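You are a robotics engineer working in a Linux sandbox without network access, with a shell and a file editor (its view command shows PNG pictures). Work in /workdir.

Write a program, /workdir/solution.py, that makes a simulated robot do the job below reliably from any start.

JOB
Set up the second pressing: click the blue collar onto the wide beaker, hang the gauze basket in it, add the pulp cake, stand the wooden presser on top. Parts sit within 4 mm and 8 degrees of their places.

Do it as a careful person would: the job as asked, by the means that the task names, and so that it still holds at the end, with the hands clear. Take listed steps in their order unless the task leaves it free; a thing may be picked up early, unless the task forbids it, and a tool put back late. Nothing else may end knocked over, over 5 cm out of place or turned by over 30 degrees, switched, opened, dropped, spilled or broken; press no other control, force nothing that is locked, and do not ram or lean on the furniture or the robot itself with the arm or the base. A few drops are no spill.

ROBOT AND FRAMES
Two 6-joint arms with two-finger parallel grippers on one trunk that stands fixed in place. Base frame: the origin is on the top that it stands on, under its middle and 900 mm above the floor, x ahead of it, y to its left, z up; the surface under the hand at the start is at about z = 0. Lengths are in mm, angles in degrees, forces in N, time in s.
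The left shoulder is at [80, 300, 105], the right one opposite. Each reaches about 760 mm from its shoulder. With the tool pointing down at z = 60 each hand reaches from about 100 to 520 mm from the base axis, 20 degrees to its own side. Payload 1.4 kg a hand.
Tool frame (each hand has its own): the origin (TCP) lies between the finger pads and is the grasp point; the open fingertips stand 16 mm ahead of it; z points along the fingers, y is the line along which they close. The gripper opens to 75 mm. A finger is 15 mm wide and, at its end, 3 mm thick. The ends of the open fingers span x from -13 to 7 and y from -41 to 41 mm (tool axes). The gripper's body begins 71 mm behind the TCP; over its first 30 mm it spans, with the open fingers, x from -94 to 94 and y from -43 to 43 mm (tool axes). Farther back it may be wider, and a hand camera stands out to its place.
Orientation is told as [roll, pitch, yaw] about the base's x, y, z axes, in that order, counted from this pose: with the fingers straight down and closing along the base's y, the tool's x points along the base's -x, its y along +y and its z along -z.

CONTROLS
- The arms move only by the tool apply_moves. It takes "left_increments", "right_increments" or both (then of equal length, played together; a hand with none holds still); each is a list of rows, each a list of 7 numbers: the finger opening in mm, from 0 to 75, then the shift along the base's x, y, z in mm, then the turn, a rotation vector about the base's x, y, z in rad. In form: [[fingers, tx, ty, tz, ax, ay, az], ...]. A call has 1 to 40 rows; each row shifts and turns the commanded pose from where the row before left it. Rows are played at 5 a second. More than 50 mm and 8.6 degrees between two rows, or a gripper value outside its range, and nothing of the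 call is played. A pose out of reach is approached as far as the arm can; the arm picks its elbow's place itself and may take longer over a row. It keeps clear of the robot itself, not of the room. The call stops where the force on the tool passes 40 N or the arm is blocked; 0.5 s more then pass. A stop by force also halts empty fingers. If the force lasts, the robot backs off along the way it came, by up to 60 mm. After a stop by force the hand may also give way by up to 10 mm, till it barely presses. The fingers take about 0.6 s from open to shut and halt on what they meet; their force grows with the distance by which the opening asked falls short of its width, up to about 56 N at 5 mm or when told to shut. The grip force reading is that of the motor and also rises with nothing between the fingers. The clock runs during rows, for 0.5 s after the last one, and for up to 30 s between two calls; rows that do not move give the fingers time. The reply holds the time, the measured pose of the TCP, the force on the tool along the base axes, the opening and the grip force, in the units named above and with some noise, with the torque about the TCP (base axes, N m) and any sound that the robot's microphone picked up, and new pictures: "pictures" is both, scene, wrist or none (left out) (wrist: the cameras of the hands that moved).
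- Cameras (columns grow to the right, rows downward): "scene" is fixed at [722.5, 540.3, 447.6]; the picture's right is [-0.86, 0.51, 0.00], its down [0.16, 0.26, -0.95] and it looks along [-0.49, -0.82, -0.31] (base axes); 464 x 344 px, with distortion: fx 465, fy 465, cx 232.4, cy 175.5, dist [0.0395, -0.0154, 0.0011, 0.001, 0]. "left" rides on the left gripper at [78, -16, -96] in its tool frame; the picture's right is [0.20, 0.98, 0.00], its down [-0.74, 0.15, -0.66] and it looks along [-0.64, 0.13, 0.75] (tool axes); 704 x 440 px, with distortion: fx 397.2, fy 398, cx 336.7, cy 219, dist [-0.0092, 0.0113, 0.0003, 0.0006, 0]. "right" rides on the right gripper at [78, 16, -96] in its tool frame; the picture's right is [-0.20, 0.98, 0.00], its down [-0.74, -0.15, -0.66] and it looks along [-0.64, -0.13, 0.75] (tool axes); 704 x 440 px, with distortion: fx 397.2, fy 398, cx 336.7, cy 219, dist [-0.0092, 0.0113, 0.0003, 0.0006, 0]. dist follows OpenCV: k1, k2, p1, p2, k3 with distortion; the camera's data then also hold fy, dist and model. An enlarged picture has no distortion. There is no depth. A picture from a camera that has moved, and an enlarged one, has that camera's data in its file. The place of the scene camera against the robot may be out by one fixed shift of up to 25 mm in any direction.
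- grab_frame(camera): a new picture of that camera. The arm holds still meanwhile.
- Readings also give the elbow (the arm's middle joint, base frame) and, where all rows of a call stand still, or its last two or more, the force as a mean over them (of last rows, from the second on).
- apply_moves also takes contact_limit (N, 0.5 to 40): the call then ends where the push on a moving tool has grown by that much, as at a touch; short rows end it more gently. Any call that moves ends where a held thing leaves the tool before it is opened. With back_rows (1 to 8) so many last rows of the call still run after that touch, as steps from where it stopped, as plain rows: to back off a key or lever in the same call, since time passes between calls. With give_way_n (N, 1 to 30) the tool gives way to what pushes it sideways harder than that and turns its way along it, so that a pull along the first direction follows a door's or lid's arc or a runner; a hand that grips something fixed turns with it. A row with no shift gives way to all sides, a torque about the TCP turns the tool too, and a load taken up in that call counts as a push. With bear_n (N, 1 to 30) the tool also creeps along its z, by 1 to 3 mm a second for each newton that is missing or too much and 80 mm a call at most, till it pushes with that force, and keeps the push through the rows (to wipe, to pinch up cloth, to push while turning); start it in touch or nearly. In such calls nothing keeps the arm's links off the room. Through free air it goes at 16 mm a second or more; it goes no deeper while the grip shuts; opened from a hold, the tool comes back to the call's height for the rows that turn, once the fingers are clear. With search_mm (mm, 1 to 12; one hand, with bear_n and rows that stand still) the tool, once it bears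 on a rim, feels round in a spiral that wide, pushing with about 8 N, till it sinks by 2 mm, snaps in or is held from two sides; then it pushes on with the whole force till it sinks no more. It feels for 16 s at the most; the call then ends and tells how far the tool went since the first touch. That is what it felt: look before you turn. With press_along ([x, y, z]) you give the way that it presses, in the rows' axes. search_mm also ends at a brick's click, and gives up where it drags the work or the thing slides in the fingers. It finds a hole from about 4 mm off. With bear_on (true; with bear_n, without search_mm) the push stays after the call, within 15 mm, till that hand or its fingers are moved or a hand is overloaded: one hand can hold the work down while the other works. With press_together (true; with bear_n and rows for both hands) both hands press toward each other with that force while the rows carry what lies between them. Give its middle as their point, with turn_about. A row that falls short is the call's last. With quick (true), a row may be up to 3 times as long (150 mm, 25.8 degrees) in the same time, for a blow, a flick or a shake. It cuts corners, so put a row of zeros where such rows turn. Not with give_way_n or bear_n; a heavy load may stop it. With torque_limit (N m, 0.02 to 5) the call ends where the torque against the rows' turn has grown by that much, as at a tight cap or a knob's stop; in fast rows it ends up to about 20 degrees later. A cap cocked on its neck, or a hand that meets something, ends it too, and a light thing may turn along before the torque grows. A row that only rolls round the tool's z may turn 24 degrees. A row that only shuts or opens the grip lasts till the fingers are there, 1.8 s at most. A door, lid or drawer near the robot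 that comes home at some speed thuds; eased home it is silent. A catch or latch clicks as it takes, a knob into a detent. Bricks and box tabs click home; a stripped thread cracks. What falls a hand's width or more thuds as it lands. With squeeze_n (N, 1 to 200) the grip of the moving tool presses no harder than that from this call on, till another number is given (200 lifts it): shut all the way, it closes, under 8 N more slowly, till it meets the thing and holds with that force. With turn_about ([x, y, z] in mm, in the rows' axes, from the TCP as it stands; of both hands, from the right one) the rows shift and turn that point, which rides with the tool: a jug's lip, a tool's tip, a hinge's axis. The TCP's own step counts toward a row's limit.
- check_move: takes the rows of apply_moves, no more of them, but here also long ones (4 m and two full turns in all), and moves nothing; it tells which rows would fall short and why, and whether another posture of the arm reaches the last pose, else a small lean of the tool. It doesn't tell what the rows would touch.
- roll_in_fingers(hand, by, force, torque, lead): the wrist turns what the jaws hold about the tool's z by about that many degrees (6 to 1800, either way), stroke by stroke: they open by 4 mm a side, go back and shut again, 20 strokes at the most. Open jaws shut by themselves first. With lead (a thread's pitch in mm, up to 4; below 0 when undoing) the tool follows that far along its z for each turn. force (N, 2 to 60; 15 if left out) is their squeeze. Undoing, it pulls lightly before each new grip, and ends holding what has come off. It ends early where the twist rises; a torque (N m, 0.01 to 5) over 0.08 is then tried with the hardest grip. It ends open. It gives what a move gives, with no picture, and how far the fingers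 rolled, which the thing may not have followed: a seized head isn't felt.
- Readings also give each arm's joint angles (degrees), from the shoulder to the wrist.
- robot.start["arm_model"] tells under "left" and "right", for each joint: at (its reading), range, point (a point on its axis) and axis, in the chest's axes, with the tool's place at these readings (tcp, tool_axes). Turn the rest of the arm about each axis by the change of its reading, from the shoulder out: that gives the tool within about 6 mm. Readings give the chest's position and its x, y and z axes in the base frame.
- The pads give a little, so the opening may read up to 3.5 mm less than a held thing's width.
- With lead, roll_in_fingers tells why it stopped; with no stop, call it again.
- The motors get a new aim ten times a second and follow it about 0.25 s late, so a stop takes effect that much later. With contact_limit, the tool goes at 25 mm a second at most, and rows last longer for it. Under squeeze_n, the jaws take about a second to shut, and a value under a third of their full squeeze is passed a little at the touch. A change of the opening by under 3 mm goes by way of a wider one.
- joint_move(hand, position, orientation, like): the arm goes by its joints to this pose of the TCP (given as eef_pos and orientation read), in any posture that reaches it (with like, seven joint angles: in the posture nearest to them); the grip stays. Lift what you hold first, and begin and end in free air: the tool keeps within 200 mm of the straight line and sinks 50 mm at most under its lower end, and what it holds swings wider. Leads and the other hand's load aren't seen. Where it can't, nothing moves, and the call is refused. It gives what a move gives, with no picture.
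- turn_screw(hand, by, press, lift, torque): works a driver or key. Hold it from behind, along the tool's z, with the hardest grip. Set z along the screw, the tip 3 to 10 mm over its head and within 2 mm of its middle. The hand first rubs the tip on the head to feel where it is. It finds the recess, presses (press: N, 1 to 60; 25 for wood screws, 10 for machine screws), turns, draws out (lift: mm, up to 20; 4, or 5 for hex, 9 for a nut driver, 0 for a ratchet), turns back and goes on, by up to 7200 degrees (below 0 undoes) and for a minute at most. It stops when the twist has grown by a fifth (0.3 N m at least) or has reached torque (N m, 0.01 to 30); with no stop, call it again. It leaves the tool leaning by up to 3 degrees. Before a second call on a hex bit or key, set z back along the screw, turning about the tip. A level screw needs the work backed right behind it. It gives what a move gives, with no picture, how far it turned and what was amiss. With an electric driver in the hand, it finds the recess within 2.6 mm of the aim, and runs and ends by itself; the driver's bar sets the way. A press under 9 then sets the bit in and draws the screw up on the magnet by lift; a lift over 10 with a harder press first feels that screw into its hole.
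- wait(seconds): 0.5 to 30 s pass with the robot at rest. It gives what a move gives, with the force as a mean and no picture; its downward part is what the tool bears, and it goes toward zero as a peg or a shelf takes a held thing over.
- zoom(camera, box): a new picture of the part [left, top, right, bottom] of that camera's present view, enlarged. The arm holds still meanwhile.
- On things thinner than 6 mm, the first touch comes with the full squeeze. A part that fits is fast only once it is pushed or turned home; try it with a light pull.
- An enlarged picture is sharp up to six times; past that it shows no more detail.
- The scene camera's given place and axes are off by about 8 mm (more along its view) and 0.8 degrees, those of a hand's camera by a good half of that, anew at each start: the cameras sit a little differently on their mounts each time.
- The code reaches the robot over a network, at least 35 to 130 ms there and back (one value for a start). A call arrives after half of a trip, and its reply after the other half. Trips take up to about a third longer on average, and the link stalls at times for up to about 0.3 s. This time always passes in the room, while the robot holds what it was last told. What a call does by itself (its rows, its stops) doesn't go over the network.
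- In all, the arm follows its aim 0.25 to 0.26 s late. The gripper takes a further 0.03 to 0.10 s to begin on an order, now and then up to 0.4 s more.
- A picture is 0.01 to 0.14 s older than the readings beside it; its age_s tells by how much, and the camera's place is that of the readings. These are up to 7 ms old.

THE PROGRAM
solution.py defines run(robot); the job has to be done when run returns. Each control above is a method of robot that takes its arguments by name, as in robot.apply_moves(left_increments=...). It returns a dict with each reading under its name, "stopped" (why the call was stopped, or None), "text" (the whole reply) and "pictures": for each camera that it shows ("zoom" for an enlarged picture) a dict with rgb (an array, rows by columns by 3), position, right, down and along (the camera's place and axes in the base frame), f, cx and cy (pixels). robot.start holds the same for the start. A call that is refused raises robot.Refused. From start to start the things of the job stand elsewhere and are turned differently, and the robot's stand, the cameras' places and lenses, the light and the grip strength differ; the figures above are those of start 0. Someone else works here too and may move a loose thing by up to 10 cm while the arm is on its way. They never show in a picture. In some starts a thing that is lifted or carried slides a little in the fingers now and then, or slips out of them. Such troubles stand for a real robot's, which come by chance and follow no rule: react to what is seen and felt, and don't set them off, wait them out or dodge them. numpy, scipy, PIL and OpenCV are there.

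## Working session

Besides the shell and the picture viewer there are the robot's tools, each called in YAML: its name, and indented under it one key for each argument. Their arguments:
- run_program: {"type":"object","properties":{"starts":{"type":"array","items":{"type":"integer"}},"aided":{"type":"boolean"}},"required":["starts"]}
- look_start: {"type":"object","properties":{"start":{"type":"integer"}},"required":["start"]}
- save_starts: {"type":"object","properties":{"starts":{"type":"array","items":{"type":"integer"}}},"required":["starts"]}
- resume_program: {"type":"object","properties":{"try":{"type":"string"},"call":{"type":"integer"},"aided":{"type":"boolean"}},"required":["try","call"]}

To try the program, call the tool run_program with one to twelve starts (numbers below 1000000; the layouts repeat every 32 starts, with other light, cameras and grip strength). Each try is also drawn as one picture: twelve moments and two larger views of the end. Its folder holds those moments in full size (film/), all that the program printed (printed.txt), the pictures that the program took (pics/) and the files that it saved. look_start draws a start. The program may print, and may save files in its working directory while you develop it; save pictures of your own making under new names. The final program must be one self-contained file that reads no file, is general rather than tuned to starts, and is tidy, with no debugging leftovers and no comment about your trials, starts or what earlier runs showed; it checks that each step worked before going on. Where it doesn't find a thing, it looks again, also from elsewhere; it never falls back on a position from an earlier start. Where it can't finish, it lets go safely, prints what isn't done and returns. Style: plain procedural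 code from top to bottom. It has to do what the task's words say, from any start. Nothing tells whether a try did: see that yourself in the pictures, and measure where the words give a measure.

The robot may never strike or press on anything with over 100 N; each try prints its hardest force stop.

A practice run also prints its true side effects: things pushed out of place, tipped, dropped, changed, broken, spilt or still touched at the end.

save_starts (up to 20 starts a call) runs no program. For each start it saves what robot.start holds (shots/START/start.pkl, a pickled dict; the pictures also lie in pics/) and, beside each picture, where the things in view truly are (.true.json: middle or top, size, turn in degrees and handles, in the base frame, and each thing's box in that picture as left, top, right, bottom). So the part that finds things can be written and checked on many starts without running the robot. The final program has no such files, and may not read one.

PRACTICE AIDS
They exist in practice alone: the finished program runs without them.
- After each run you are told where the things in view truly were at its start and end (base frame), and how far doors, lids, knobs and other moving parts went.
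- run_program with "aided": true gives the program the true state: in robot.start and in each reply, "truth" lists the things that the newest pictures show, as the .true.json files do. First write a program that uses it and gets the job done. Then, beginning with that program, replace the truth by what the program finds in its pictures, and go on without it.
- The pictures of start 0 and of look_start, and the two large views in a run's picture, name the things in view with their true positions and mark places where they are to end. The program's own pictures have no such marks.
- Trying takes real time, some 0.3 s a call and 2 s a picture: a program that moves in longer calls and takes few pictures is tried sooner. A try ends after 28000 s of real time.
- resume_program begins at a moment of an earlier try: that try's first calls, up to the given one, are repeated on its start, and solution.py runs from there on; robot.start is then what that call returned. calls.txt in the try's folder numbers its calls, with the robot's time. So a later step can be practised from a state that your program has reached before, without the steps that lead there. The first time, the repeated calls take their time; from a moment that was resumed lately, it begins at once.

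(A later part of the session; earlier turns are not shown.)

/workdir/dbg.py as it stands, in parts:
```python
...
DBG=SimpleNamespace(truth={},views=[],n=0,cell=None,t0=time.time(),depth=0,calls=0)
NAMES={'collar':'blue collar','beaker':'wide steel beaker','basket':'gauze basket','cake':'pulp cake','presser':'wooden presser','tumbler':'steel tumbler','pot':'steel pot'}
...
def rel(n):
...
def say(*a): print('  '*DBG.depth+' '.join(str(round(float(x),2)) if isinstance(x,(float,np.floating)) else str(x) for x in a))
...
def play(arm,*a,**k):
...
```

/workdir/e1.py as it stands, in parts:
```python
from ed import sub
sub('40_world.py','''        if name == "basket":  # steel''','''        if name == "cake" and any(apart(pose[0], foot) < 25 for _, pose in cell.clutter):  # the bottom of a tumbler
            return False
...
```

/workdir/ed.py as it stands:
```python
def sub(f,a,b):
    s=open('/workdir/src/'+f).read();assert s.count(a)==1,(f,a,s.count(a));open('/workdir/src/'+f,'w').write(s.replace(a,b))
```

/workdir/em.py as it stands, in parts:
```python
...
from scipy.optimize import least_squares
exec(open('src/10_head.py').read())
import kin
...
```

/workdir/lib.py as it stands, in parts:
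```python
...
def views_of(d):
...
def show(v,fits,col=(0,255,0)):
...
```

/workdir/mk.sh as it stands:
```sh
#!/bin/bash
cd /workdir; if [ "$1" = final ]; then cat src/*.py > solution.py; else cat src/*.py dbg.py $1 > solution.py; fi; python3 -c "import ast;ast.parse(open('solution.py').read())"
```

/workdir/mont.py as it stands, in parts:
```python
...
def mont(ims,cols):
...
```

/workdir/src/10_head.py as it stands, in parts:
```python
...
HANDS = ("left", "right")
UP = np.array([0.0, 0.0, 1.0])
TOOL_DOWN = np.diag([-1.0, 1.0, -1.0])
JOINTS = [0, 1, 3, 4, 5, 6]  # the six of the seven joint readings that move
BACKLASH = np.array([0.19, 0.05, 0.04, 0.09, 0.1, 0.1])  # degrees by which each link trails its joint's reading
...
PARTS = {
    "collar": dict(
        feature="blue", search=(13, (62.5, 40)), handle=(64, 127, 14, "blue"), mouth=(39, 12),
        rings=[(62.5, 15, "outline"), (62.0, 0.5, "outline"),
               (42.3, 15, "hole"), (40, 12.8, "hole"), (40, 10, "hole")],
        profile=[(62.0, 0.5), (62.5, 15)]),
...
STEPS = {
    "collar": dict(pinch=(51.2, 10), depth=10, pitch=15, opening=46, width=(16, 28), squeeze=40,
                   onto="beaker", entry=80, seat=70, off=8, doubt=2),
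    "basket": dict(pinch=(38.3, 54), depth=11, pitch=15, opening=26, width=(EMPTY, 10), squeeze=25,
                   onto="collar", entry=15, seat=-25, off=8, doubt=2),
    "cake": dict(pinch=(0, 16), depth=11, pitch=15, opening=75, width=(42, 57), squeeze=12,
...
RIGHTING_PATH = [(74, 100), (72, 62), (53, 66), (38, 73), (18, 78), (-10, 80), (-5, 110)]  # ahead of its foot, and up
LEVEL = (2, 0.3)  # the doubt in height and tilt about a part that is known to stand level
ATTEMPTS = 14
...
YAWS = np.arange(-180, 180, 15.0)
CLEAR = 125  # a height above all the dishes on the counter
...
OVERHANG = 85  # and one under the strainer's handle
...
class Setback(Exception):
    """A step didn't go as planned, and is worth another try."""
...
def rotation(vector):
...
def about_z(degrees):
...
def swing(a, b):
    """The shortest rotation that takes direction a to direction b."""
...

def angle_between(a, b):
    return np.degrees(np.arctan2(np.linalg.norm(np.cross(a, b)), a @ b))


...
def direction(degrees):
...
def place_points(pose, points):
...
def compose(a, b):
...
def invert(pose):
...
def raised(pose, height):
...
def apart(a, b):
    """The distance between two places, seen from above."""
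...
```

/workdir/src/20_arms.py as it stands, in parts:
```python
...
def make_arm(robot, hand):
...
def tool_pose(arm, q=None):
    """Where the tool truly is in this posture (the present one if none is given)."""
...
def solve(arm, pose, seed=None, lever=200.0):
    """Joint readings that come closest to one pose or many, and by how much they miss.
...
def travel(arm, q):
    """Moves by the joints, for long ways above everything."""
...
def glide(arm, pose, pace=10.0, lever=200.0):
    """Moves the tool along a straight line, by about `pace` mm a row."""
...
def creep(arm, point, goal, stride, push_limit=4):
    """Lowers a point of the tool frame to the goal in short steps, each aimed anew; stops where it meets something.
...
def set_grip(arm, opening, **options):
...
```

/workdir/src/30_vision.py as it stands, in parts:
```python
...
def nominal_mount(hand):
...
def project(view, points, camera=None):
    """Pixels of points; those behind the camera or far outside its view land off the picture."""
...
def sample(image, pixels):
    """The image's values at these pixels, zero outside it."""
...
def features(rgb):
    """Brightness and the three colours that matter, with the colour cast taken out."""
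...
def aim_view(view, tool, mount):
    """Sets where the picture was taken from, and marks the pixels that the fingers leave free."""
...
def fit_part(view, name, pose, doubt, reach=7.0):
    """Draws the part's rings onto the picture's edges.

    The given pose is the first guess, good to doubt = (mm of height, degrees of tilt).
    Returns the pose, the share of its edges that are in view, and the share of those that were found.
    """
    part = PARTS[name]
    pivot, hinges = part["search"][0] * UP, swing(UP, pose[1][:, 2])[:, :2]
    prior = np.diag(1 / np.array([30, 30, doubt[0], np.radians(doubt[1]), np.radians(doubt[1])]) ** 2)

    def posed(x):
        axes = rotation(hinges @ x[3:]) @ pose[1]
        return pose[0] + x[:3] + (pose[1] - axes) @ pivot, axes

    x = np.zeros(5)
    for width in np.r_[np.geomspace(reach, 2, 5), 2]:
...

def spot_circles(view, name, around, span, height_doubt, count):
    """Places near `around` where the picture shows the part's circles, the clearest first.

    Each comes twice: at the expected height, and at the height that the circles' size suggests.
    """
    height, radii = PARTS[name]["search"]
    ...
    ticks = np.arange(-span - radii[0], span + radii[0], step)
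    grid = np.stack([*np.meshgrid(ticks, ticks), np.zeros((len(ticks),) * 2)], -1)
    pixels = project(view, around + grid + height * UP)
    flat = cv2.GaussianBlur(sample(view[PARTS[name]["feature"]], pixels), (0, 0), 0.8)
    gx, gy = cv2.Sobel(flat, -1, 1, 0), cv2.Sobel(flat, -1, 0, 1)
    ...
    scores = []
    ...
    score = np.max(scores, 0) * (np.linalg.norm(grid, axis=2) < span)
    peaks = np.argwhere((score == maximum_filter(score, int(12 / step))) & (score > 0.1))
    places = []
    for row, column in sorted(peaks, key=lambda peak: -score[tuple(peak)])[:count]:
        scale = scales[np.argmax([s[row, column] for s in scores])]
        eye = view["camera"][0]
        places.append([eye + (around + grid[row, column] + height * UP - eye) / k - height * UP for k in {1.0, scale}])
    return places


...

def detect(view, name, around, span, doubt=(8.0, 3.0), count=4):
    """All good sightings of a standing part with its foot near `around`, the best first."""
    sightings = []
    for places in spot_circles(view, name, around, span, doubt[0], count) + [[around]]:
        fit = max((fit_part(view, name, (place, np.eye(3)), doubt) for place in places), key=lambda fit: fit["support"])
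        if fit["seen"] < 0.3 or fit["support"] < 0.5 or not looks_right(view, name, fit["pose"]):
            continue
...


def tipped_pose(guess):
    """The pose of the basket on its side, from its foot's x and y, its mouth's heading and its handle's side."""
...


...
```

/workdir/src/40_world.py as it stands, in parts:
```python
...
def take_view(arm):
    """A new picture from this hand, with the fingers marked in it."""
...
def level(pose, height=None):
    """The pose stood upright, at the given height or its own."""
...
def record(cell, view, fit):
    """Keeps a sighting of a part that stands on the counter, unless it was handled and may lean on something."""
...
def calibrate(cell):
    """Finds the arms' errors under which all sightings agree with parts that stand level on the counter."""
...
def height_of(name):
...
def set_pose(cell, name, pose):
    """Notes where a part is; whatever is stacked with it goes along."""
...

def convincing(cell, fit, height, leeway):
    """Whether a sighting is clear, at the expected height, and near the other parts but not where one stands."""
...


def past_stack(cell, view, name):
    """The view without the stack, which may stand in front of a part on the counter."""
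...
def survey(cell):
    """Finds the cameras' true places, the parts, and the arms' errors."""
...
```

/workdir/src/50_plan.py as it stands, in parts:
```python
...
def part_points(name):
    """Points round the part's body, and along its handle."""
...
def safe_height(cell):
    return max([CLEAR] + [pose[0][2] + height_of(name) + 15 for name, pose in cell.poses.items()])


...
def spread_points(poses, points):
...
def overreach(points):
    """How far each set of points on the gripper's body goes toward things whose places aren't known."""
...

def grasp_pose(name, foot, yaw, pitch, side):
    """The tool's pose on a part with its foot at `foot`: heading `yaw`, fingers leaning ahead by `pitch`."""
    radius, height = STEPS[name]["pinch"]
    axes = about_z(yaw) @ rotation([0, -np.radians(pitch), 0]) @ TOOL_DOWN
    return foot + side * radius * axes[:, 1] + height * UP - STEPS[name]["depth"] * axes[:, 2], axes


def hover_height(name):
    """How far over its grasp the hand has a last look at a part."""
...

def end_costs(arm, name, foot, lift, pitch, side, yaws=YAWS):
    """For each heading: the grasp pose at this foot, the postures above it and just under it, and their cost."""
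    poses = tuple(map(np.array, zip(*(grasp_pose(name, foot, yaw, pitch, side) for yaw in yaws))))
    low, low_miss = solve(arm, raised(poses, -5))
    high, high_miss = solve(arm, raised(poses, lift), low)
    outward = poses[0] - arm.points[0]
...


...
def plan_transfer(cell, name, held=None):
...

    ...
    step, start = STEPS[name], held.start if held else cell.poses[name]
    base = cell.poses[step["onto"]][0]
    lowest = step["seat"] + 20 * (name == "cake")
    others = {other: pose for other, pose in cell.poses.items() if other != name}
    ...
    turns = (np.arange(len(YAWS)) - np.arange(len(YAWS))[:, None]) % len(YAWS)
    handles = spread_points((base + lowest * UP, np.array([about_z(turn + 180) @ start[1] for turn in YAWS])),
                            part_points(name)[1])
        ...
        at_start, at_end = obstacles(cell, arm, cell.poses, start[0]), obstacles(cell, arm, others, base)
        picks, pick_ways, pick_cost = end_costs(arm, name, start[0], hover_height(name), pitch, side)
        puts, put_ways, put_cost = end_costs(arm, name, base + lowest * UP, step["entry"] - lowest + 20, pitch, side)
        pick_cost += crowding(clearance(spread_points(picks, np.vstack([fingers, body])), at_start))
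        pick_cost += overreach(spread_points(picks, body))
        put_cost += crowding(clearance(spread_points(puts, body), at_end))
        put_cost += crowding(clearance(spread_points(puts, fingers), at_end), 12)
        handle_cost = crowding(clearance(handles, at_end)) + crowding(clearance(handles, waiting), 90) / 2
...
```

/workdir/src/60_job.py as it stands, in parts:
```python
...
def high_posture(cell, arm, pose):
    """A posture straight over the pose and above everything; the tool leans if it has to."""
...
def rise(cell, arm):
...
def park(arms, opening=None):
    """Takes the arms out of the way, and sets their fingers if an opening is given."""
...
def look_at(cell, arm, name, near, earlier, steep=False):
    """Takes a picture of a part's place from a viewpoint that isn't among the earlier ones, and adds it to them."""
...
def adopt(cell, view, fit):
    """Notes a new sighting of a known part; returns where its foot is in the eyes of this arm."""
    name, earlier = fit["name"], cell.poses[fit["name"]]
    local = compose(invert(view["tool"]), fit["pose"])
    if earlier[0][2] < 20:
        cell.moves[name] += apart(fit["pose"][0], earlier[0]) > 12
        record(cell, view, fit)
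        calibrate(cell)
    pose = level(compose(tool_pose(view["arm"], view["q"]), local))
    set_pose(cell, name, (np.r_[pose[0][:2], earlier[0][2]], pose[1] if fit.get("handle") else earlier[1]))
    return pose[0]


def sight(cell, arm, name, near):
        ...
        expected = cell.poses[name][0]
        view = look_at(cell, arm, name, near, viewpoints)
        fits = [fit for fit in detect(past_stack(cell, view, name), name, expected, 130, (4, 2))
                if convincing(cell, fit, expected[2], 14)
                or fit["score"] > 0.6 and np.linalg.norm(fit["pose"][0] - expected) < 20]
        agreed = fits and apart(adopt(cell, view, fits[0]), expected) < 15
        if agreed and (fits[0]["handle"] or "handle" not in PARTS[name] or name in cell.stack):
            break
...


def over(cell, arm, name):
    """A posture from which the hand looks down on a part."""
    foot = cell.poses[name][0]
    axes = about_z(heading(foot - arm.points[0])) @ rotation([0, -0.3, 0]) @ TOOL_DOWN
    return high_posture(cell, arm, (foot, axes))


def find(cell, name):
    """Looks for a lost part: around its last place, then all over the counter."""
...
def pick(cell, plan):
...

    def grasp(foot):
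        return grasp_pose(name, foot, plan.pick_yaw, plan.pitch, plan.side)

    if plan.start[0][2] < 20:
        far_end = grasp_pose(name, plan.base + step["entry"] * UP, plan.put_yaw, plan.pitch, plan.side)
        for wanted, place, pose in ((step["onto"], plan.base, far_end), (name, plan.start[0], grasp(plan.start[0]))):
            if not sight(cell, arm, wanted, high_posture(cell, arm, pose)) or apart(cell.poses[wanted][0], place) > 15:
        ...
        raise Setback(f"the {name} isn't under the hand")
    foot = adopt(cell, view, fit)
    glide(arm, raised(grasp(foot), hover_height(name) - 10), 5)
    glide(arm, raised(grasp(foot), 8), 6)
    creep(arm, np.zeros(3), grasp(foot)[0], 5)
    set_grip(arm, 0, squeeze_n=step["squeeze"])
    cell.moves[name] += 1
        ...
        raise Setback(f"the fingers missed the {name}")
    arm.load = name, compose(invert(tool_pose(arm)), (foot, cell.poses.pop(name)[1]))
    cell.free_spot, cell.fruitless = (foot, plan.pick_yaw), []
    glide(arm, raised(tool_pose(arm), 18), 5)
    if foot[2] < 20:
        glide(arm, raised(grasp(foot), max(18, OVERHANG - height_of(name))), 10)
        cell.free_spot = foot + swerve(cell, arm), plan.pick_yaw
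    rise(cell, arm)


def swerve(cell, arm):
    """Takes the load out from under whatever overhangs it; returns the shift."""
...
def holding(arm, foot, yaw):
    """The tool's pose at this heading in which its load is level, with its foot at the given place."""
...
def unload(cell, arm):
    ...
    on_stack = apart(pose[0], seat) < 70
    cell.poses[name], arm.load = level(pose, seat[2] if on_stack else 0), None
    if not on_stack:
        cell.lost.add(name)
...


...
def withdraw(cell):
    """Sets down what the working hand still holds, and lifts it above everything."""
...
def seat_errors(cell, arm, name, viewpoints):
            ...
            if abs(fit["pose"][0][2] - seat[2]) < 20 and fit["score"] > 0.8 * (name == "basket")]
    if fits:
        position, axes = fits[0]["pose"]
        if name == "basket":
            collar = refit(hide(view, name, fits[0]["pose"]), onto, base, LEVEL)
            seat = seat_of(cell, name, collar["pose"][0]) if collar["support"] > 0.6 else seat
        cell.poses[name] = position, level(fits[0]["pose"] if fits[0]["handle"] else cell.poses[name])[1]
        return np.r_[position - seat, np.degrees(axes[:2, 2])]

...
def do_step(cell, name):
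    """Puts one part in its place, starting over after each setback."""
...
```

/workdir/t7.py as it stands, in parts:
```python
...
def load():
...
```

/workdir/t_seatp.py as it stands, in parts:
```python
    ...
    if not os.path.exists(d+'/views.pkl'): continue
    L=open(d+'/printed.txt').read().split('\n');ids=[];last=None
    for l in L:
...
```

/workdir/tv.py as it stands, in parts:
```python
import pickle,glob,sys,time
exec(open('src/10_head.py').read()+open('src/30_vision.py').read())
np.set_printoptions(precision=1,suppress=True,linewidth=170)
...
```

```bash
cd /workdir && grep -H "again\|Giving\|DEAD" runs/0[2-4]*/printed.txt | sed 's#runs/##; s#/printed.txt##; s/; the commanded.*//' | grep -i "left the tool\|Giving\|DEAD\|fallen" | cut -c1-150; cat t_lean.py; cat dev.py
```

```text
025_start111:Giving up: the cake didn't get to its place in 9 tries. Not in place: cake, presser
026_start111:DEAD the cake is nowhere to be seen
028_start139:Trying the cake again: stopped in row 11 (left hand): the held thing left the tool
028_start139:Giving up: the cake is nowhere to be seen. Not in place: cake, presser
028_start146:Giving up: the basket is nowhere to be seen. Not in place: basket, cake, presser
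028_start149:Giving up: the basket is nowhere to be seen. Not in place: basket, cake, presser
028_start152:Trying the cake again: stopped in row 10 (right hand): the held thing left the tool
028_start152:Giving up: the cake didn't get to its place in 9 tries. Not in place: cake, presser
028_start158:Trying the collar again: stopped in row 9 (right hand): the held thing left the tool
029_start139:Trying the basket again: stopped in row 11 (left hand): the held thing left the tool
029_start152:Trying the collar again: stopped in row 11 (left hand): the held thing left the tool
034_start198:Giving up: the basket didn't get to its place in 9 tries. Not in place: basket, cake, presser
035_start219:Trying the collar again: stopped in row 7 (left hand): the held thing left the tool
036_start225:Trying the basket again: stopped in row 1 (right hand): the held thing left the tool
036_start226:Trying the basket again: stopped in row 1 (right hand): the held thing left the tool
036_start226:Giving up: the basket is nowhere to be seen. Not in place: basket, cake, presser
036_start227:Trying the collar again: stopped in row 6 (left hand): the held thing left the tool
036_start230:Trying the collar again: stopped in row 7 (left hand): the held thing left the tool
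036_start230:Trying the collar again: stopped in row 7 (left hand): the held thing left the tool
036_start230:Trying the basket again: stopped in row 9 (right hand): the held thing left the tool
036_start230:Trying the basket again: stopped in row 7 (right hand): the held thing left the tool
037_start226:DEAD the basket is nowhere to be seen
038_start226:Trying the basket again: it had fallen over.
038_start226:Trying the basket again: it had fallen over.
038_start226:DEAD the basket didn't get to its place in 2 tries
039_start226:Trying the basket again: it had fallen over.
039_start226:DEAD the basket didn't get to its place in 2 tries
040_start233:Giving up: the presser is nowhere to be seen. Not in place: presser
040_start234:Trying the basket again: it had fallen over.
040_start235:Trying the collar again: stopped in row 7 (left hand): the held thing left the tool
040_start235:Giving up: the basket is nowhere to be seen. Not in place: basket, cake, presser
040_start237:Giving up: the basket is nowhere to be seen. Not in place: basket, cake, presser
041_start239:Trying the cake again: stopped in row 6 (right hand): the held thing left the tool
041_start239:Trying the cake again: stopped in row 6 (right hand): the held thing left the tool
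041_start239:Trying the cake again: stopped in row 6 (right hand): the held thing left the tool
042_start239:Trying the basket again: stopped in row 10 (right hand): the held thing left the tool
042_start239:Trying the cake again: stopped in row 6 (right hand): the held thing left the tool
043_start239:Trying the cake again: stopped in row 6 (right hand): the held thing left the tool
045_start263:Trying the basket again: stopped in row 10 (right hand): the held thing left the tool
048_start265:Trying the basket again: stopped in row 19 (right hand): the held thing left the tool
048_start265:Giving up: the basket is nowhere to be seen. Not in place: basket, cake, presser
048_start266:Trying the collar again: stopped in row 26 (left hand): the held thing left the tool
048_start270:Trying the cake again: stopped in row 7 (right hand): the held thing left the tool
exec(open('lib.py').read())
for d in ['runs/040_start237','runs/040_start235']:
    V,A=views_of(d)
    for v in V:
        t=v['truth'].get('gauze basket')
        if not t or not 8<t['tilt']<70: continue
        c=np.array(t['centre']);o=[]
        if sample(v['free'],project(v,c[None]))[0]<.5: continue
        for doubt in [(4,2),(6,6),(10,12)]:
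            F=[f for f in detect(v,'basket',np.r_[c[:2],0],130,doubt) if apart(f['pose'][0],c)<70]
            o.append('%s sc %.2f h%d tilt %s'%(F[0]['pose'][0],F[0]['score'],F[0]['handle'],np.degrees(F[0]['pose'][1][:2,2])) if F else '-')
        print(d[-3:],v['id'],t['centre'],t['tilt'],' | '.join(o))
import pickle,os,time
from scipy.optimize import least_squares
CAMT={'left':(np.array([78,-16,-96.]),np.array([[0.20,0.98,0],[-0.74,0.15,-0.66],[-0.64,0.13,0.75]]).T),
      'right':(np.array([78,16,-96.]),np.array([[-0.20,0.98,0],[-0.74,-0.15,-0.66],[-0.64,-0.13,0.75]]).T)}
HULL=np.array([[0,41,16],[0,-41,16],[94,43,-71],[94,-43,-71],[-94,43,-71],[-94,-43,-71],[95,0,-90]],float)
class S: pass
def init(robot):
    S.r=robot;S.last=robot.start;S.arm={h:arm_of(robot.start,h) for h in('left','right')} if 'arm_model' in robot.start else pickle.load(open('/workdir/arms.pkl','rb'))
    S.grip={'left':75,'right':75};S.log=[];S.truth={}
    upd(robot.start)
def upd(r):
    S.last={**S.last,**r}
    tr=r.get('truth')
    if tr:
        if isinstance(tr,dict): tr=tr.get('things',[])
        for t in tr: S.truth[t['name']]=t
    return r
def pose(h): return np.array(S.last[h+'_eef_pos'],float),rpy2R(S.last[h+'_orientation'])
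def joints(h): return np.array(S.last[h+'_joint angles'])[J]
def play(h,poses,grip=None,**kw):
    if grip is not None:S.grip[h]=grip
    rows=[[S.grip[h],*(b[0]-a[0]),*logr(b[1]@a[1].T)] for a,b in zip(poses,poses[1:])]
    rows=[[float(x) for x in r] for r in rows]
    for i in range(0,len(rows),40):
        r=upd(S.r.apply_moves(**{h+'_increments':rows[i:i+40]},**kw))
        if r['stopped']: print('STOP',r['stopped']);break
    return r
def goq(h,q,step=35):
    a=S.arm[h];q0=joints(h)
    for n in range(2,200):
        P=[fk(a,q0+(q-q0)*t) for t in np.linspace(0,1,n+1)]
        if all(np.linalg.norm(x[0]-y[0])<step and np.linalg.norm(logr(x[1]@y[1].T))<0.13 for x,y in zip(P,P[1:])):break
    return play(h,P+[P[-1]])
def line(h,p,R=None,step=30,grip=None,**kw):
    p0,R0=pose(h)
    if R is None:R=R0
    w=logr(R@R0.T);n=int(max(np.linalg.norm(p-p0)/step,np.linalg.norm(w)/0.12))+1
    return play(h,[(p0+(p-p0)*t,rotv(w*t)@R0) for t in np.linspace(0,1,n+1)],grip,**kw)
def lookq(h,T,D,zmin=135,dirn=(0,0,-1),px=(340,120),q0=None):
    a=S.arm[h];ct,cR=CAMT[h];T=np.array(T,float);dirn=np.array(dirn,float);dirn/=np.linalg.norm(dirn)
    def res(q):
        p,R=fk(a,q);c=p+R@ct;v=T-c;d=np.linalg.norm(v);x=(R@cR).T@v/d
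        w=np.array([(px[0]-337)/397,(px[1]-219)/397,1]);w/=np.linalg.norm(w)
        z=(p+HULL@R.T)[:,2]
        return np.r_[(x-w)*40,(d-D)/20,(v/d-dirn)*6,np.maximum(0,zmin-z)/3,(q-[q[0],10,90,70,90,0])*[0,.004,.004,.004,.004,.003]]
    best=None
    for q7 in(-80,0,80):
        az=np.degrees(np.arctan2(T[1]-a['pt'][0][1],T[0]-60))*a['ax'][0][2]
        s=least_squares(res,[np.clip(az,-100,100),0,90,80,90,q7],bounds=(a['lo']+5,a['hi']-5),max_nfev=60)
        if best is None or s.cost<best.cost:best=s
    return best.x,best.cost
def snap(h,tag=''):
    r=upd(S.r.grab_frame(camera=h));p=r['pictures'][h]
    S.log.append(dict(tag=tag,hand=h,pic=p,read={k:v for k,v in S.last.items() if k not in("pictures","truth")},truth=dict(S.truth)))
    return p
def proj(pic,X):
    v=np.atleast_2d(X)-pic['position'];z=v@pic['along']
    return np.c_[pic['cx']+pic['f']*(v@pic['right'])/z,pic['cy']+pic['f']*(v@pic['down'])/z]
def zoom(h,box,tag=''):
    r=upd(S.r.zoom(camera=h,box=[int(b) for b in box]));p=r['pictures']['zoom']
    S.log.append(dict(tag=tag,hand=h,pic=p,box=box,read={k:v for k,v in S.last.items() if k not in("pictures","truth")},truth=dict(S.truth)))
    return p
def dump(): pickle.dump(S.log,open('log.pkl','wb'))
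```

```bash
cd /workdir && cat lib.py; cat runs/048_start265/pics/122_right.json; python3 - <<'E'
from ed import sub
sub('30_vision.py', '''def spot_circles(view, name, around, span, height_doubt, count):
    """Places near `around` where the picture shows the part's circles, the clearest first.

    Each comes twice: at the expected height, and at the height that the circles' size suggests.
    """''', '''def spot_circles(view, name, around, span, height_doubt, lean):
    """Where near `around` the picture shows the part's circles with this lean: a score and two poses for each spot.

    One pose is at the expected height, the other at the height that the circles' size suggests.
    """''')
sub('30_vision.py', '''np.zeros((len(ticks),) * 2)], -1)
''', '''np.zeros((len(ticks),) * 2)], -1) @ lean.T
''')
sub('30_vision.py', '''    peaks = np.argwhere((score == maximum_filter(score, int(12 / step))) & (score > 0.1))
    places = []
    for row, column in sorted(peaks, key=lambda peak: -score[tuple(peak)])[:count]:
        scale = scales[np.argmax([s[row, column] for s in scores])]
        eye = view["camera"][0]
        places.append([eye + (around + grid[row, column] + height * UP - eye) / k - height * UP for k in {1.0, scale}])
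    return places
''', '''    eye, spots = view["camera"][0], []
    for row, column in np.argwhere((score == maximum_filter(score, int(12 / step))) & (score > 0.1)):
        scale = scales[np.argmax([s[row, column] for s in scores])]
        ray = around + grid[row, column] + height * UP - eye
        spots.append((score[row, column], [(eye + ray / k - height * lean[:, 2], lean) for k in {1.0, scale}]))
    return spots
''')
sub('30_vision.py', '''def detect(view, name, around, span, doubt=(8.0, 3.0), count=4):
    """All good sightings of a standing part with its foot near `around`, the best first."""
    sightings = []
    for places in spot_circles(view, name, around, span, doubt[0], count) + [[around]]:
        fit = max((fit_part(view, name, (place, np.eye(3)), doubt) for place in places), key=lambda fit: fit["support"])
''', '''def detect(view, name, around, span, doubt=(8.0, 3.0), count=4, leans=(np.eye(3),)):
    """All good sightings of a part with its foot near `around`, the best first."""
    spots = [spot for lean in leans for spot in spot_circles(view, name, around, span, doubt[0], lean)]
    sightings = []
    for _, poses in sorted(spots, key=lambda spot: -spot[0])[:count] + [(0, [(around, np.eye(3))])]:
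        fit = max((fit_part(view, name, pose, doubt) for pose in poses), key=lambda fit: fit["support"])
''')
E
grep -n "spot_circles" *.py src/*.py | grep -v "^solution\|^final" | head
```

```text
import pickle,glob,sys,time
exec(''.join(open(f).read() for f in sorted(glob.glob('/workdir/src/*.py'))))
np.set_printoptions(precision=1,suppress=True,linewidth=190)
NAMES={'collar':'blue collar','beaker':'wide steel beaker','basket':'gauze basket','cake':'pulp cake','presser':'wooden presser','tumbler':'steel tumbler'}
def truepose(t,n):
    o={'collar':32.5,'basket':35.5}.get(n,0);c=np.array(t['centre'],float)-o*direction(np.array(t['yaw'],float));c[2]=t['foot_top_z'][0];return c,about_z(t['yaw'])
def arms_of(s):
    st=pickle.load(open('/workdir/shots/%d/start.pkl'%(s%32),'rb'));r=SimpleNamespace(start=st)
    return {h:make_arm(r,h) for h in HANDS}
def views_of(d):
    V=pickle.load(open(d+'/views.pkl','rb'));A=arms_of(int(d.split('start')[-1]));M={v['hand']:v['mount'] for v in V}
    for h in M: A[h].mount=M[h]
    out=[]
    for v in V:
        rgb=cv2.imdecode(v['png'],1);w=dict(v,**features(rgb),rgb=rgb,arm=A[v['hand']]);A[v['hand']].lens=v['lens'];del w['png']
        out.append(aim_view(w,v['tool'],M[v['hand']]))
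    return out,A
def show(v,fits,col=(0,255,0)):
    im=(255*(v['rgb'][:,:,::-1]/255)**.75*(0.75+.25*v['free'][...,None])).astype(np.uint8).copy()
    for f in fits:
        pts,_,_=visible_rings(v,f['name'],f['pose']);u=project(v,place_points(f['pose'],pts))
        for x in u[::2]: cv2.circle(im,(int(x[0]*8),int(x[1]*8)),6,f.get('col',col),-1,cv2.LINE_AA,3)
    cv2.putText(im,str(v['id']),(5,25),0,.8,(0,255,255),2);return im
{"position": [213.1, -191.4, 333.6], "right": [0.863, 0.2361, 0.4466], "down": [0.1207, -0.9549, 0.2713], "along": [0.4905, -0.1803, -0.8526], "f": 397.2, "cx": 336.7, "cy": 219.0, "fy": 398.0, "dist": [-0.0092, 0.0113, 0.0003, 0.0006, 0], "model": "radial", "age_s": 0.05}k12.py:7:            pl=spot_circles(v,'basket',np.r_[v['camera'][0][:2],0],380,8,5)
k13.py:16:        for p in spot_circles(v,'cake',np.r_[v['camera'][0][:2],0],380,8,5): fits.append((0,fit_part(v,'cake',(p,np.eye(3)),(8,3))))
k13.py:22:                for p in spot_circles(w,'cake',f['pose'][0]+4*UP,25,.3,4): fits.append((1,fit_part(w,'cake',(p,np.eye(3)),(.3,.3))))
src/30_vision.py:206:def spot_circles(view, name, around, span, height_doubt, lean):
src/30_vision.py:277:    spots = [spot for lean in leans for spot in spot_circles(view, name, around, span, doubt[0], lean)]
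```

```bash
cd /workdir && cat > t_lean2.py <<'E'
exec(open('lib.py').read())
import json
from mont import mont
def leans(step,top):
    return [rotation(np.radians([x,y,0])) for x in np.arange(-top,top+1,step) for y in np.arange(-top,top+1,step) if np.hypot(x,y)<=top+2]
def pic_view(d,n):
    rgb=cv2.imread(d+n+'.png')[:,:,::-1].copy();j=json.load(open(d+n+'.json'));hand=n.split('_')[1]
    cam=(np.array(j['position']),np.array([j['right'],j['down'],j['along']]).T);m=nominal_mount(hand)
    v=dict(features(rgb),rgb=rgb,opening=0,id=int(n[:3]),lens=(j['f'],j['fy'],j['cx'],j['cy'],*j['dist'][:4]))
    return aim_view(v,compose(cam,invert(m)),m)
T=[(pic_view('runs/048_start265/pics/',n),np.array([228,-185,65.]),None) for n in ['118_right','122_right','125_right','133_right','137_right','140_right','159_right']]
for d in ['runs/040_start237','runs/040_start235']:
    V,A=views_of(d);k=0
    for v in V:
        t=v['truth'].get('gauze basket')
        if not t or not 8<t['tilt']<70: continue
        c=np.array(t['centre'])
        if sample(v['free'],project(v,c[None]))[0]<.5: continue
        k+=1
        if k<=5: T.append((v,np.r_[c[:2],12],t))
ims=[]
for v,around,t in T:
    o=[]
    for step,top,count in [(10,40,20),(12,48,20),(8,48,30)]:
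        t0=time.time();F=detect(v,'basket',around,90,(12,10),count,leans(step,top))
        o.append('%s sc %.2f h%d tilt %s %.0fs'%(F[0]['pose'][0],F[0]['score'],F[0]['handle'],np.degrees(F[0]['pose'][1][:2,2]),time.time()-t0) if F else '-')
    ims.append(cv2.resize(show(v,F[:1]),None,fx=.5,fy=.5,interpolation=cv2.INTER_AREA))
    print(v['id'],t and t['tilt'],' | '.join(o),flush=True)
cv2.imwrite('v/a.png',mont(ims,4))
E
python3 t_lean2.py
```

```text
118 None [ 192.1 -157.3   75.2] sc 0.62 h0 tilt [ 28.8 -18.4] 5s | [ 192.1 -157.3   75.2] sc 0.60 h0 tilt [ 28.7 -18.4] 5s | [ 215.9 -161.9   69.6] sc 0.55 h0 tilt [ 15.5 -14.3] 10s
122 None - | [ 260.  -196.1   84.7] sc 1.04 h1 tilt [-37.8  17.9] 6s | [ 259.9 -196.    84.7] sc 1.07 h1 tilt [-37.7  17.9] 11s
125 None [ 257.2 -191.6   85.1] sc 0.70 h1 tilt [-37.3  15.2] 6s | [ 257.1 -192.1   84.8] sc 1.04 h1 tilt [-38.   17.2] 5s | [ 257.1 -192.1   84.8] sc 1.06 h1 tilt [-38.   17.2] 10s
133 None [ 270.3 -168.3   75.1] sc 0.66 h1 tilt [-39.1  -8.1] 5s | [ 270.6 -165.8   78.7] sc 0.63 h1 tilt [-41.1 -11. ] 5s | [ 273.  -166.9   77.9] sc 0.66 h1 tilt [-42.6 -10.7] 12s
137 None [ 247.3 -179.9   73.7] sc 0.75 h1 tilt [-35.8  14.4] 5s | [ 247.  -180.9   74.3] sc 0.78 h1 tilt [-35.6  14.6] 6s | [ 246.9 -181.6   75.3] sc 0.76 h1 tilt [-35.7  14.7] 11s
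140 None [ 270.8 -154.9   25.8] sc 0.45 h0 tilt [18.  18.9] 5s | [ 268.3 -156.1   27.7] sc 0.46 h0 tilt [12.2 19.9] 5s | [ 275.3 -152.9   21.7] sc 0.46 h0 tilt [13.3 23.1] 11s
159 None [ 267.8 -202.9   86.4] sc 0.77 h1 tilt [-32.5  17. ] 4s | [ 271.2 -202.8   97.3] sc 0.74 h1 tilt [-33.3  19.3] 3s | [ 269.6 -202.1   90.7] sc 1.03 h1 tilt [-37.   17.6] 4s
25 17 [ 149.9 -138.     8.8] sc 1.12 h1 tilt [15.8 -6.6] 5s | [ 150.  -137.9    8.8] sc 1.11 h1 tilt [15.8 -6.6] 5s | [ 149.9 -138.     8.8] sc 1.13 h1 tilt [15.8 -6.6] 10s
26 17 [ 150.2 -139.5    8.9] sc 1.12 h1 tilt [15.8 -6.1] 6s | [ 150.2 -139.4    8.9] sc 1.11 h1 tilt [15.8 -6.2] 6s | [ 150.2 -139.4    8.9] sc 1.11 h1 tilt [15.8 -6.2] 11s
27 17 [113.9 -53.4  29.1] sc 0.64 h0 tilt [3.  1.3] 6s | [ 154.6 -137.2    4.8] sc 0.91 h1 tilt [14.3 -6.5] 6s | [ 154.  -137.1    5.4] sc 0.91 h1 tilt [14.4 -6.5] 11s
28 17 [ 147.8 -138.5    6.8] sc 1.05 h1 tilt [16.5 -6.2] 6s | [ 147.8 -138.5    6.8] sc 1.05 h1 tilt [16.5 -6.2] 6s | [ 147.8 -138.6    6.8] sc 1.07 h1 tilt [16.5 -6.2] 13s
34 17 [ 139.6 -140.9   -6.8] sc 0.72 h1 tilt [24.  -4.3] 3s | [ 137.2 -140.3    5. ] sc 0.74 h1 tilt [34.8 -2. ] 3s | [ 170.4 -143.4   30.9] sc 0.70 h1 tilt [ 9.  10.2] 7s
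34 59 - | [ 182.1 -174.6   38.8] sc 0.54 h0 tilt [ 22.9 -10.5] 6s | [ 196.1 -174.    27.9] sc 0.62 h0 tilt [23.2 -9.1] 11s
35 59 [ 226.  -174.3   14. ] sc 0.73 h1 tilt [28.2 -9.7] 6s | - | [ 215.5 -175.8   21.2] sc 0.71 h1 tilt [ 24.6 -10.1] 11s
36 59 - | - | -
43 59 [ 206.8 -175.4   23.5] sc 0.80 h1 tilt [45.  -9.7] 3s | [ 206.4 -176.3   20. ] sc 0.79 h1 tilt [45.4 -8.3] 3s | [ 206.4 -176.2   19.2] sc 0.79 h1 tilt [45.3 -8.4] 5s
44 59 [ 225.5 -248.6  -18. ] sc 0.50 h0 tilt [ 0.2 -0.3] 4s | [ 225.3 -248.5  -18.1] sc 0.50 h0 tilt [ 0.4 -0.4] 4s | [ 225.3 -248.5  -18.1] sc 0.50 h0 tilt [ 0.4 -0.4] 8s
```

View /workdir/v/a.png

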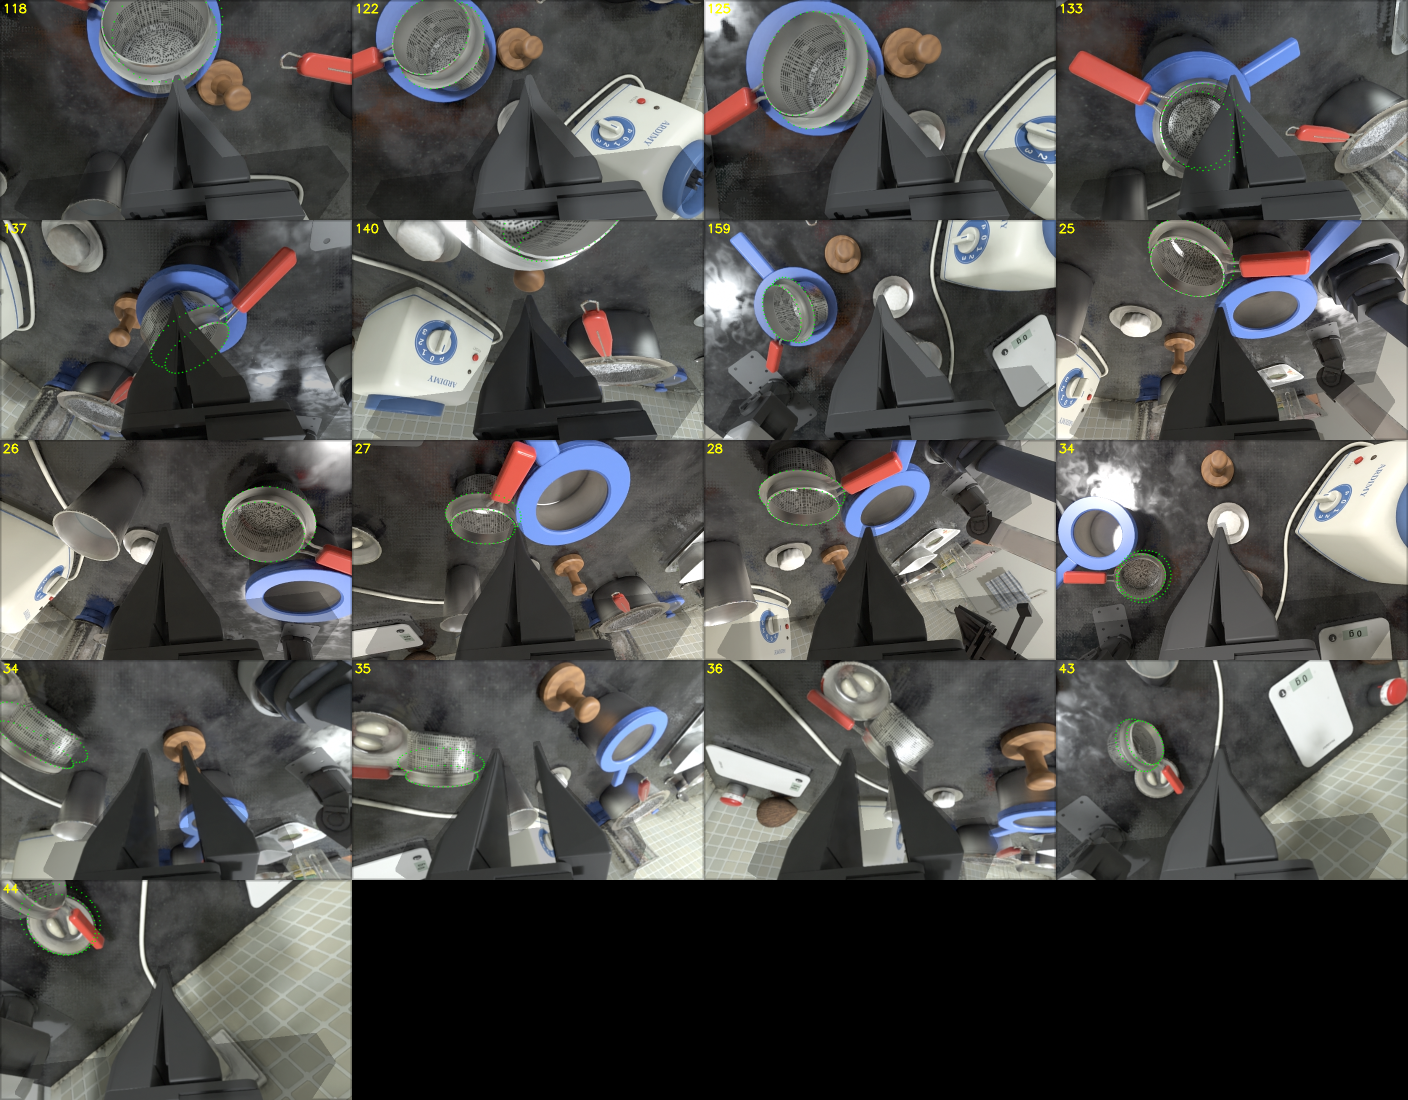

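```bash
cd /workdir && python3 - <<'E'
from ed import sub
sub('10_head.py', '''UP = np.array([0.0, 0.0, 1.0])
''', '''UP = np.array([0.0, 0.0, 1.0])
UPRIGHT = np.eye(3)
''')
sub('10_head.py', '''LEVEL = (2, 0.3)''', '''STEEPEST = 62  # the greatest tilt at which a part is still picked up as it lies
LEVEL = (2, 0.3)''')
sub('10_head.py', '''def angle_between(a, b):''', '''def lean_of(pose):
    """The rotation by which a pose is tilted."""
    return swing(UP, pose[1][:, 2])


def angle_between(a, b):''')
sub('30_vision.py', 'pivot, hinges = part["search"][0] * UP, swing(UP, pose[1][:, 2])[:, :2]', 'pivot, hinges = part["search"][0] * UP, lean_of(pose)[:, :2]')
sub('30_vision.py', 'count=4, leans=(np.eye(3),)):', 'count=4, leans=(UPRIGHT,)):')
sub('30_vision.py', '[(0, [(around, np.eye(3))])]', '[(0, [(around, UPRIGHT)])]')
sub('30_vision.py', '''def tipped_pose(guess):''', '''def detect_aslant(view, name, around):
    """The clear sightings, handle and all, of a part that may have come to rest at any slant."""
    ticks = np.arange(-56, 57, 8)
    leans = [rotation(np.radians([x, y, 0])) for x in ticks for y in ticks if np.hypot(x, y) < 58]
    return [fit for fit in detect(view, name, around, 90, (12, 10), 30, leans)
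            if fit["handle"] and fit["score"] > 0.95 and angle_between(fit["pose"][1][:, 2], UP) < STEEPEST]


def tipped_pose(guess):''')
sub('40_world.py', '''def convincing(cell''', '''def may_lean(cell, name):
    """Whether a part has been handled, isn't in its place yet, and has a handle by which its slant can be told."""
    return name in cell.handled and name not in cell.stack and "handle" in PARTS[name]


def convincing(cell''')
sub('50_plan.py', '''    return max([CLEAR] + [pose[0][2] + height_of(name) + 15 for name, pose in cell.poses.items()])
''', '''    tops = [place_points(pose, np.vstack(part_points(name)))[:, 2].max() for name, pose in cell.poses.items()]
    return max([CLEAR] + [top + 15 for top in tops])
''')
sub('50_plan.py', '''def grasp_pose(name, foot, yaw, pitch, side):
    """The tool's pose on a part with its foot at `foot`: heading `yaw`, fingers leaning ahead by `pitch`."""
    radius, height = STEPS[name]["pinch"]
    axes = about_z(yaw) @ rotation([0, -np.radians(pitch), 0]) @ TOOL_DOWN
    return foot + side * radius * axes[:, 1] + height * UP - STEPS[name]["depth"] * axes[:, 2], axes
''', '''def grasp_pose(name, foot, yaw, pitch, side, lean=UPRIGHT):
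    """The tool's pose on a part with its foot at `foot`: heading `yaw`, fingers leaning ahead by `pitch`.

    If the part leans, the whole grasp leans with it.
    """
    radius, height = STEPS[name]["pinch"]
    axes = lean @ about_z(yaw) @ rotation([0, -np.radians(pitch), 0]) @ TOOL_DOWN
    return foot + side * radius * axes[:, 1] + height * lean[:, 2] - STEPS[name]["depth"] * axes[:, 2], axes
''')
sub('50_plan.py', '''def end_costs(arm, name, foot, lift, pitch, side, yaws=YAWS):''', '''def end_costs(arm, name, foot, lift, pitch, side, yaws=YAWS, lean=UPRIGHT):''')
sub('50_plan.py', '''(grasp_pose(name, foot, yaw, pitch, side) for yaw in yaws)''', '''(grasp_pose(name, foot, yaw, pitch, side, lean) for yaw in yaws)''')
sub('50_plan.py', '''    high, high_miss = solve(arm, raised(poses, lift), low)''', '''    high, high_miss = solve(arm, (poses[0] + lift * lean[:, 2], poses[1]), low)''')
sub('50_plan.py', '''    base = cell.poses[step["onto"]][0]
    lowest''', '''    base, lean = cell.poses[step["onto"]][0], lean_of(start)
    lowest''')
sub('50_plan.py', '''np.array([about_z(turn + 180) @ start[1] for turn in YAWS])),''', '''np.array([about_z(turn + 180) @ lean.T @ start[1] for turn in YAWS])),''')
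sub('50_plan.py', '''hover_height(name), pitch, side)
''', '''hover_height(name), pitch, side, lean=lean)
''')
sub('50_plan.py', '''        pick_cost += overreach(spread_points(picks, body))
''', '''        pick_cost += overreach(spread_points(picks, body))
        pick_cost += (12 * np.minimum(0, side * picks[1][:, 2, 1])) ** 2  # a leaning part's low side is hard to get at
''')
sub('60_job.py', '''    """Notes a new sighting of a known part; returns where its foot is in the eyes of this arm."""
    name, earlier = fit["name"], cell.poses[fit["name"]]
    local = compose(invert(view["tool"]), fit["pose"])
    if earlier[0][2] < 20:
        cell.moves[name] += apart(fit["pose"][0], earlier[0]) > 12
        record(cell, view, fit)
        calibrate(cell)
    pose = level(compose(tool_pose(view["arm"], view["q"]), local))
    set_pose(cell, name, (np.r_[pose[0][:2], earlier[0][2]], pose[1] if fit.get("handle") else earlier[1]))
    return pose[0]
''', '''    """Notes a new sighting of a known part; returns its pose in the eyes of this arm."""
    name, earlier = fit["name"], cell.poses[fit["name"]]
    local = compose(invert(view["tool"]), fit["pose"])
    if earlier[0][2] < 20:
        cell.moves[name] += apart(fit["pose"][0], earlier[0]) > 12
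        record(cell, view, fit)
        calibrate(cell)
    pose = compose(tool_pose(view["arm"], view["q"]), local)
    (foot, axes), height = (pose, pose[0][2]) if may_lean(cell, name) else (level(pose), earlier[0][2])
    if not fit.get("handle"):
        axes = swing(earlier[1][:, 2], axes[:, 2]) @ earlier[1]
    set_pose(cell, name, (np.r_[foot[:2], height], axes))
    return foot, axes
''')
sub('60_job.py', '''        view = look_at(cell, arm, name, near, viewpoints)
        fits = [fit for fit in detect(past_stack(cell, view, name), name, expected, 130, (4, 2))
                if convincing(cell, fit, expected[2], 14)
                or fit["score"] > 0.6 and np.linalg.norm(fit["pose"][0] - expected) < 20]
        agreed = fits and apart(adopt(cell, view, fits[0]), expected) < 15
''', '''        view = past_stack(cell, look_at(cell, arm, name, near, viewpoints), name)
        fits = [fit for fit in detect(view, name, expected, 130, (4, 2))
                if convincing(cell, fit, expected[2], 14)
                or fit["score"] > 0.6 and np.linalg.norm(fit["pose"][0] - expected) < 20]
        if may_lean(cell, name):
            fits = detect_aslant(view, name, expected) or fits
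        agreed = fits and apart(adopt(cell, view, fits[0])[0], expected) < 15
''')
sub('60_job.py', '''    def grasp(foot):
        return grasp_pose(name, foot, plan.pick_yaw, plan.pitch, plan.side)
''', '''    def grasp(pose, lift=0):
        return grasp_pose(name, place_points(pose, lift * UP), plan.pick_yaw, plan.pitch, plan.side, lean_of(pose))
''')
sub('60_job.py', 'grasp(plan.start[0]))):', 'grasp(plan.start))):')
sub('60_job.py', '''    foot = cell.poses[name][0]
    travel(arm, high_posture(cell, arm, grasp(foot)))
    glide(arm, raised(grasp(foot), hover_height(name)), 14)
    view = take_view(arm)
    if foot[2] < 20:
''', '''    hover = grasp(cell.poses[name], hover_height(name))
    travel(arm, high_posture(cell, arm, hover))
    glide(arm, hover, 14)
    view = take_view(arm)
    if cell.poses[name][0][2] < 20:
''')
sub('60_job.py', '''    foot = adopt(cell, view, fit)
    glide(arm, raised(grasp(foot), hover_height(name) - 10), 5)
    glide(arm, raised(grasp(foot), 8), 6)
    creep(arm, np.zeros(3), grasp(foot)[0], 5)
''', '''    pose = adopt(cell, view, fit)
    glide(arm, grasp(pose, hover_height(name) - 10), 5)
    glide(arm, grasp(pose, 8), 6)
    creep(arm, np.zeros(3), grasp(pose)[0], 5)
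''')
sub('60_job.py', '''    arm.load = name, compose(invert(tool_pose(arm)), (foot, cell.poses.pop(name)[1]))
    cell.free_spot, cell.fruitless = (foot, plan.pick_yaw), []
    glide(arm, raised(tool_pose(arm), 18), 5)
    if foot[2] < 20:
        glide(arm, raised(grasp(foot), max(18, OVERHANG - height_of(name))), 10)
        cell.free_spot = foot + swerve(cell, arm), plan.pick_yaw
''', '''    del cell.poses[name]
    arm.load = name, compose(invert(tool_pose(arm)), pose)
    cell.free_spot, cell.fruitless = (pose[0], plan.pick_yaw), []
    glide(arm, raised(tool_pose(arm), 18), 5)
    if pose[0][2] < 20:
        glide(arm, raised(grasp(pose), max(18, OVERHANG - height_of(name))), 10)
        cell.free_spot = pose[0] + swerve(cell, arm), plan.pick_yaw
''')
sub('60_job.py', '''    cell.poses[name], arm.load = level(pose, seat[2] if on_stack else 0), None
''', '''    highest = seat[2] - STEPS[name]["seat"] + STEPS[name]["entry"]  # a part that is dropped may stay on the rim
    cell.poses[name], arm.load = level(pose, np.clip(pose[0][2], seat[2], highest) if on_stack else 0), None
''')
sub('60_job.py', '''    if fits:
        position, axes = fits[0]["pose"]
''', '''    if may_lean(cell, name) and not fits:
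        fits = detect_aslant(view, name, seat + 20 * UP)
    if fits:
        position, axes = fits[0]["pose"]
''')
sub('60_job.py', '''        cell.poses[name] = position, level(fits[0]["pose"] if fits[0]["handle"] else cell.poses[name])[1]
''', '''        cell.poses[name] = position, axes if fits[0]["handle"] else level(cell.poses[name])[1]
''')
E
awk 'length>120' src/*.py; grep -n "np.eye(3)" src/*.py
```

```text
src/10_head.py:16:UPRIGHT = np.eye(3)
src/20_arms.py:33:    shift, turned = np.zeros(angles.shape[:-1] + (3,)), np.eye(3)
src/20_arms.py:36:        cross, turn = np.cross(np.eye(3), axis), turns[..., i, :, :]
src/20_arms.py:38:        turned = turned @ (np.eye(3) + np.sin(turn) * cross + (1 - np.cos(turn)) * (cross @ cross))
src/50_plan.py:180:    aim_view(view, (np.zeros(3), np.eye(3)), arm.mount)
```

```bash
cd /workdir && cat > exd2.py <<'E'

# practice only: let go of parts near the end of their way
DROPS={'collar':1,'basket':4,'cake':0,'presser':0}
_rng=np.random.default_rng(int(time.time()*1000)%100000+os.getpid())
_put2=put
def put(cell,plan):
    arm=plan.arm
    if DROPS[plan.name]<=0: return _put2(cell,plan)
    DROPS[plan.name]-=1;step=STEPS[plan.name];r=_rng.uniform(8,40);off=r*direction(np.array(_rng.uniform(0,360)))
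    rise(cell,arm);travel(arm,high_posture(cell,arm,holding(arm,cell.poses[step['onto']][0]+off+(step['entry']+25)*UP,plan.put_yaw)))
    set_grip(arm,arm.opening+4);play(arm,[np.r_[0,0,10,0,0,0]]*2+[np.zeros(6)]*3);set_grip(arm,0,pictures='both')
    t=DBG.truth[NAMES[plan.name]];say('DROP',plan.name,'off',round(r),'at',t['centre'],'tilt',t['tilt'],'rel',rel(plan.name))
    raise Setback('test drop')
_in2=in_place
def in_place(cell,name,leeway):
    return _in2(cell,name,0) and DROPS[name]<=0
ATTEMPTS=18
def _run(robot):
    arms = [make_arm(robot, hand) for hand in HANDS]
    cell = SimpleNamespace(arms=arms, worker=arms[0],poses={}, clutter=[],lost={"beaker", *STEPS}, handled=set(),
        stack=["beaker"], middles=[np.zeros(3)],sightings=[], moves=dict.fromkeys(PARTS, 0),free_spot=None, fruitless=[])
    survey(cell)
    try:
        for name in ('collar','basket'): do_step(cell,name)
    except DeadEnd as why: print('DEAD',why)
    withdraw(cell);park(cell.arms)
E
./mk.sh exd2.py
```

```text
(no output)
```

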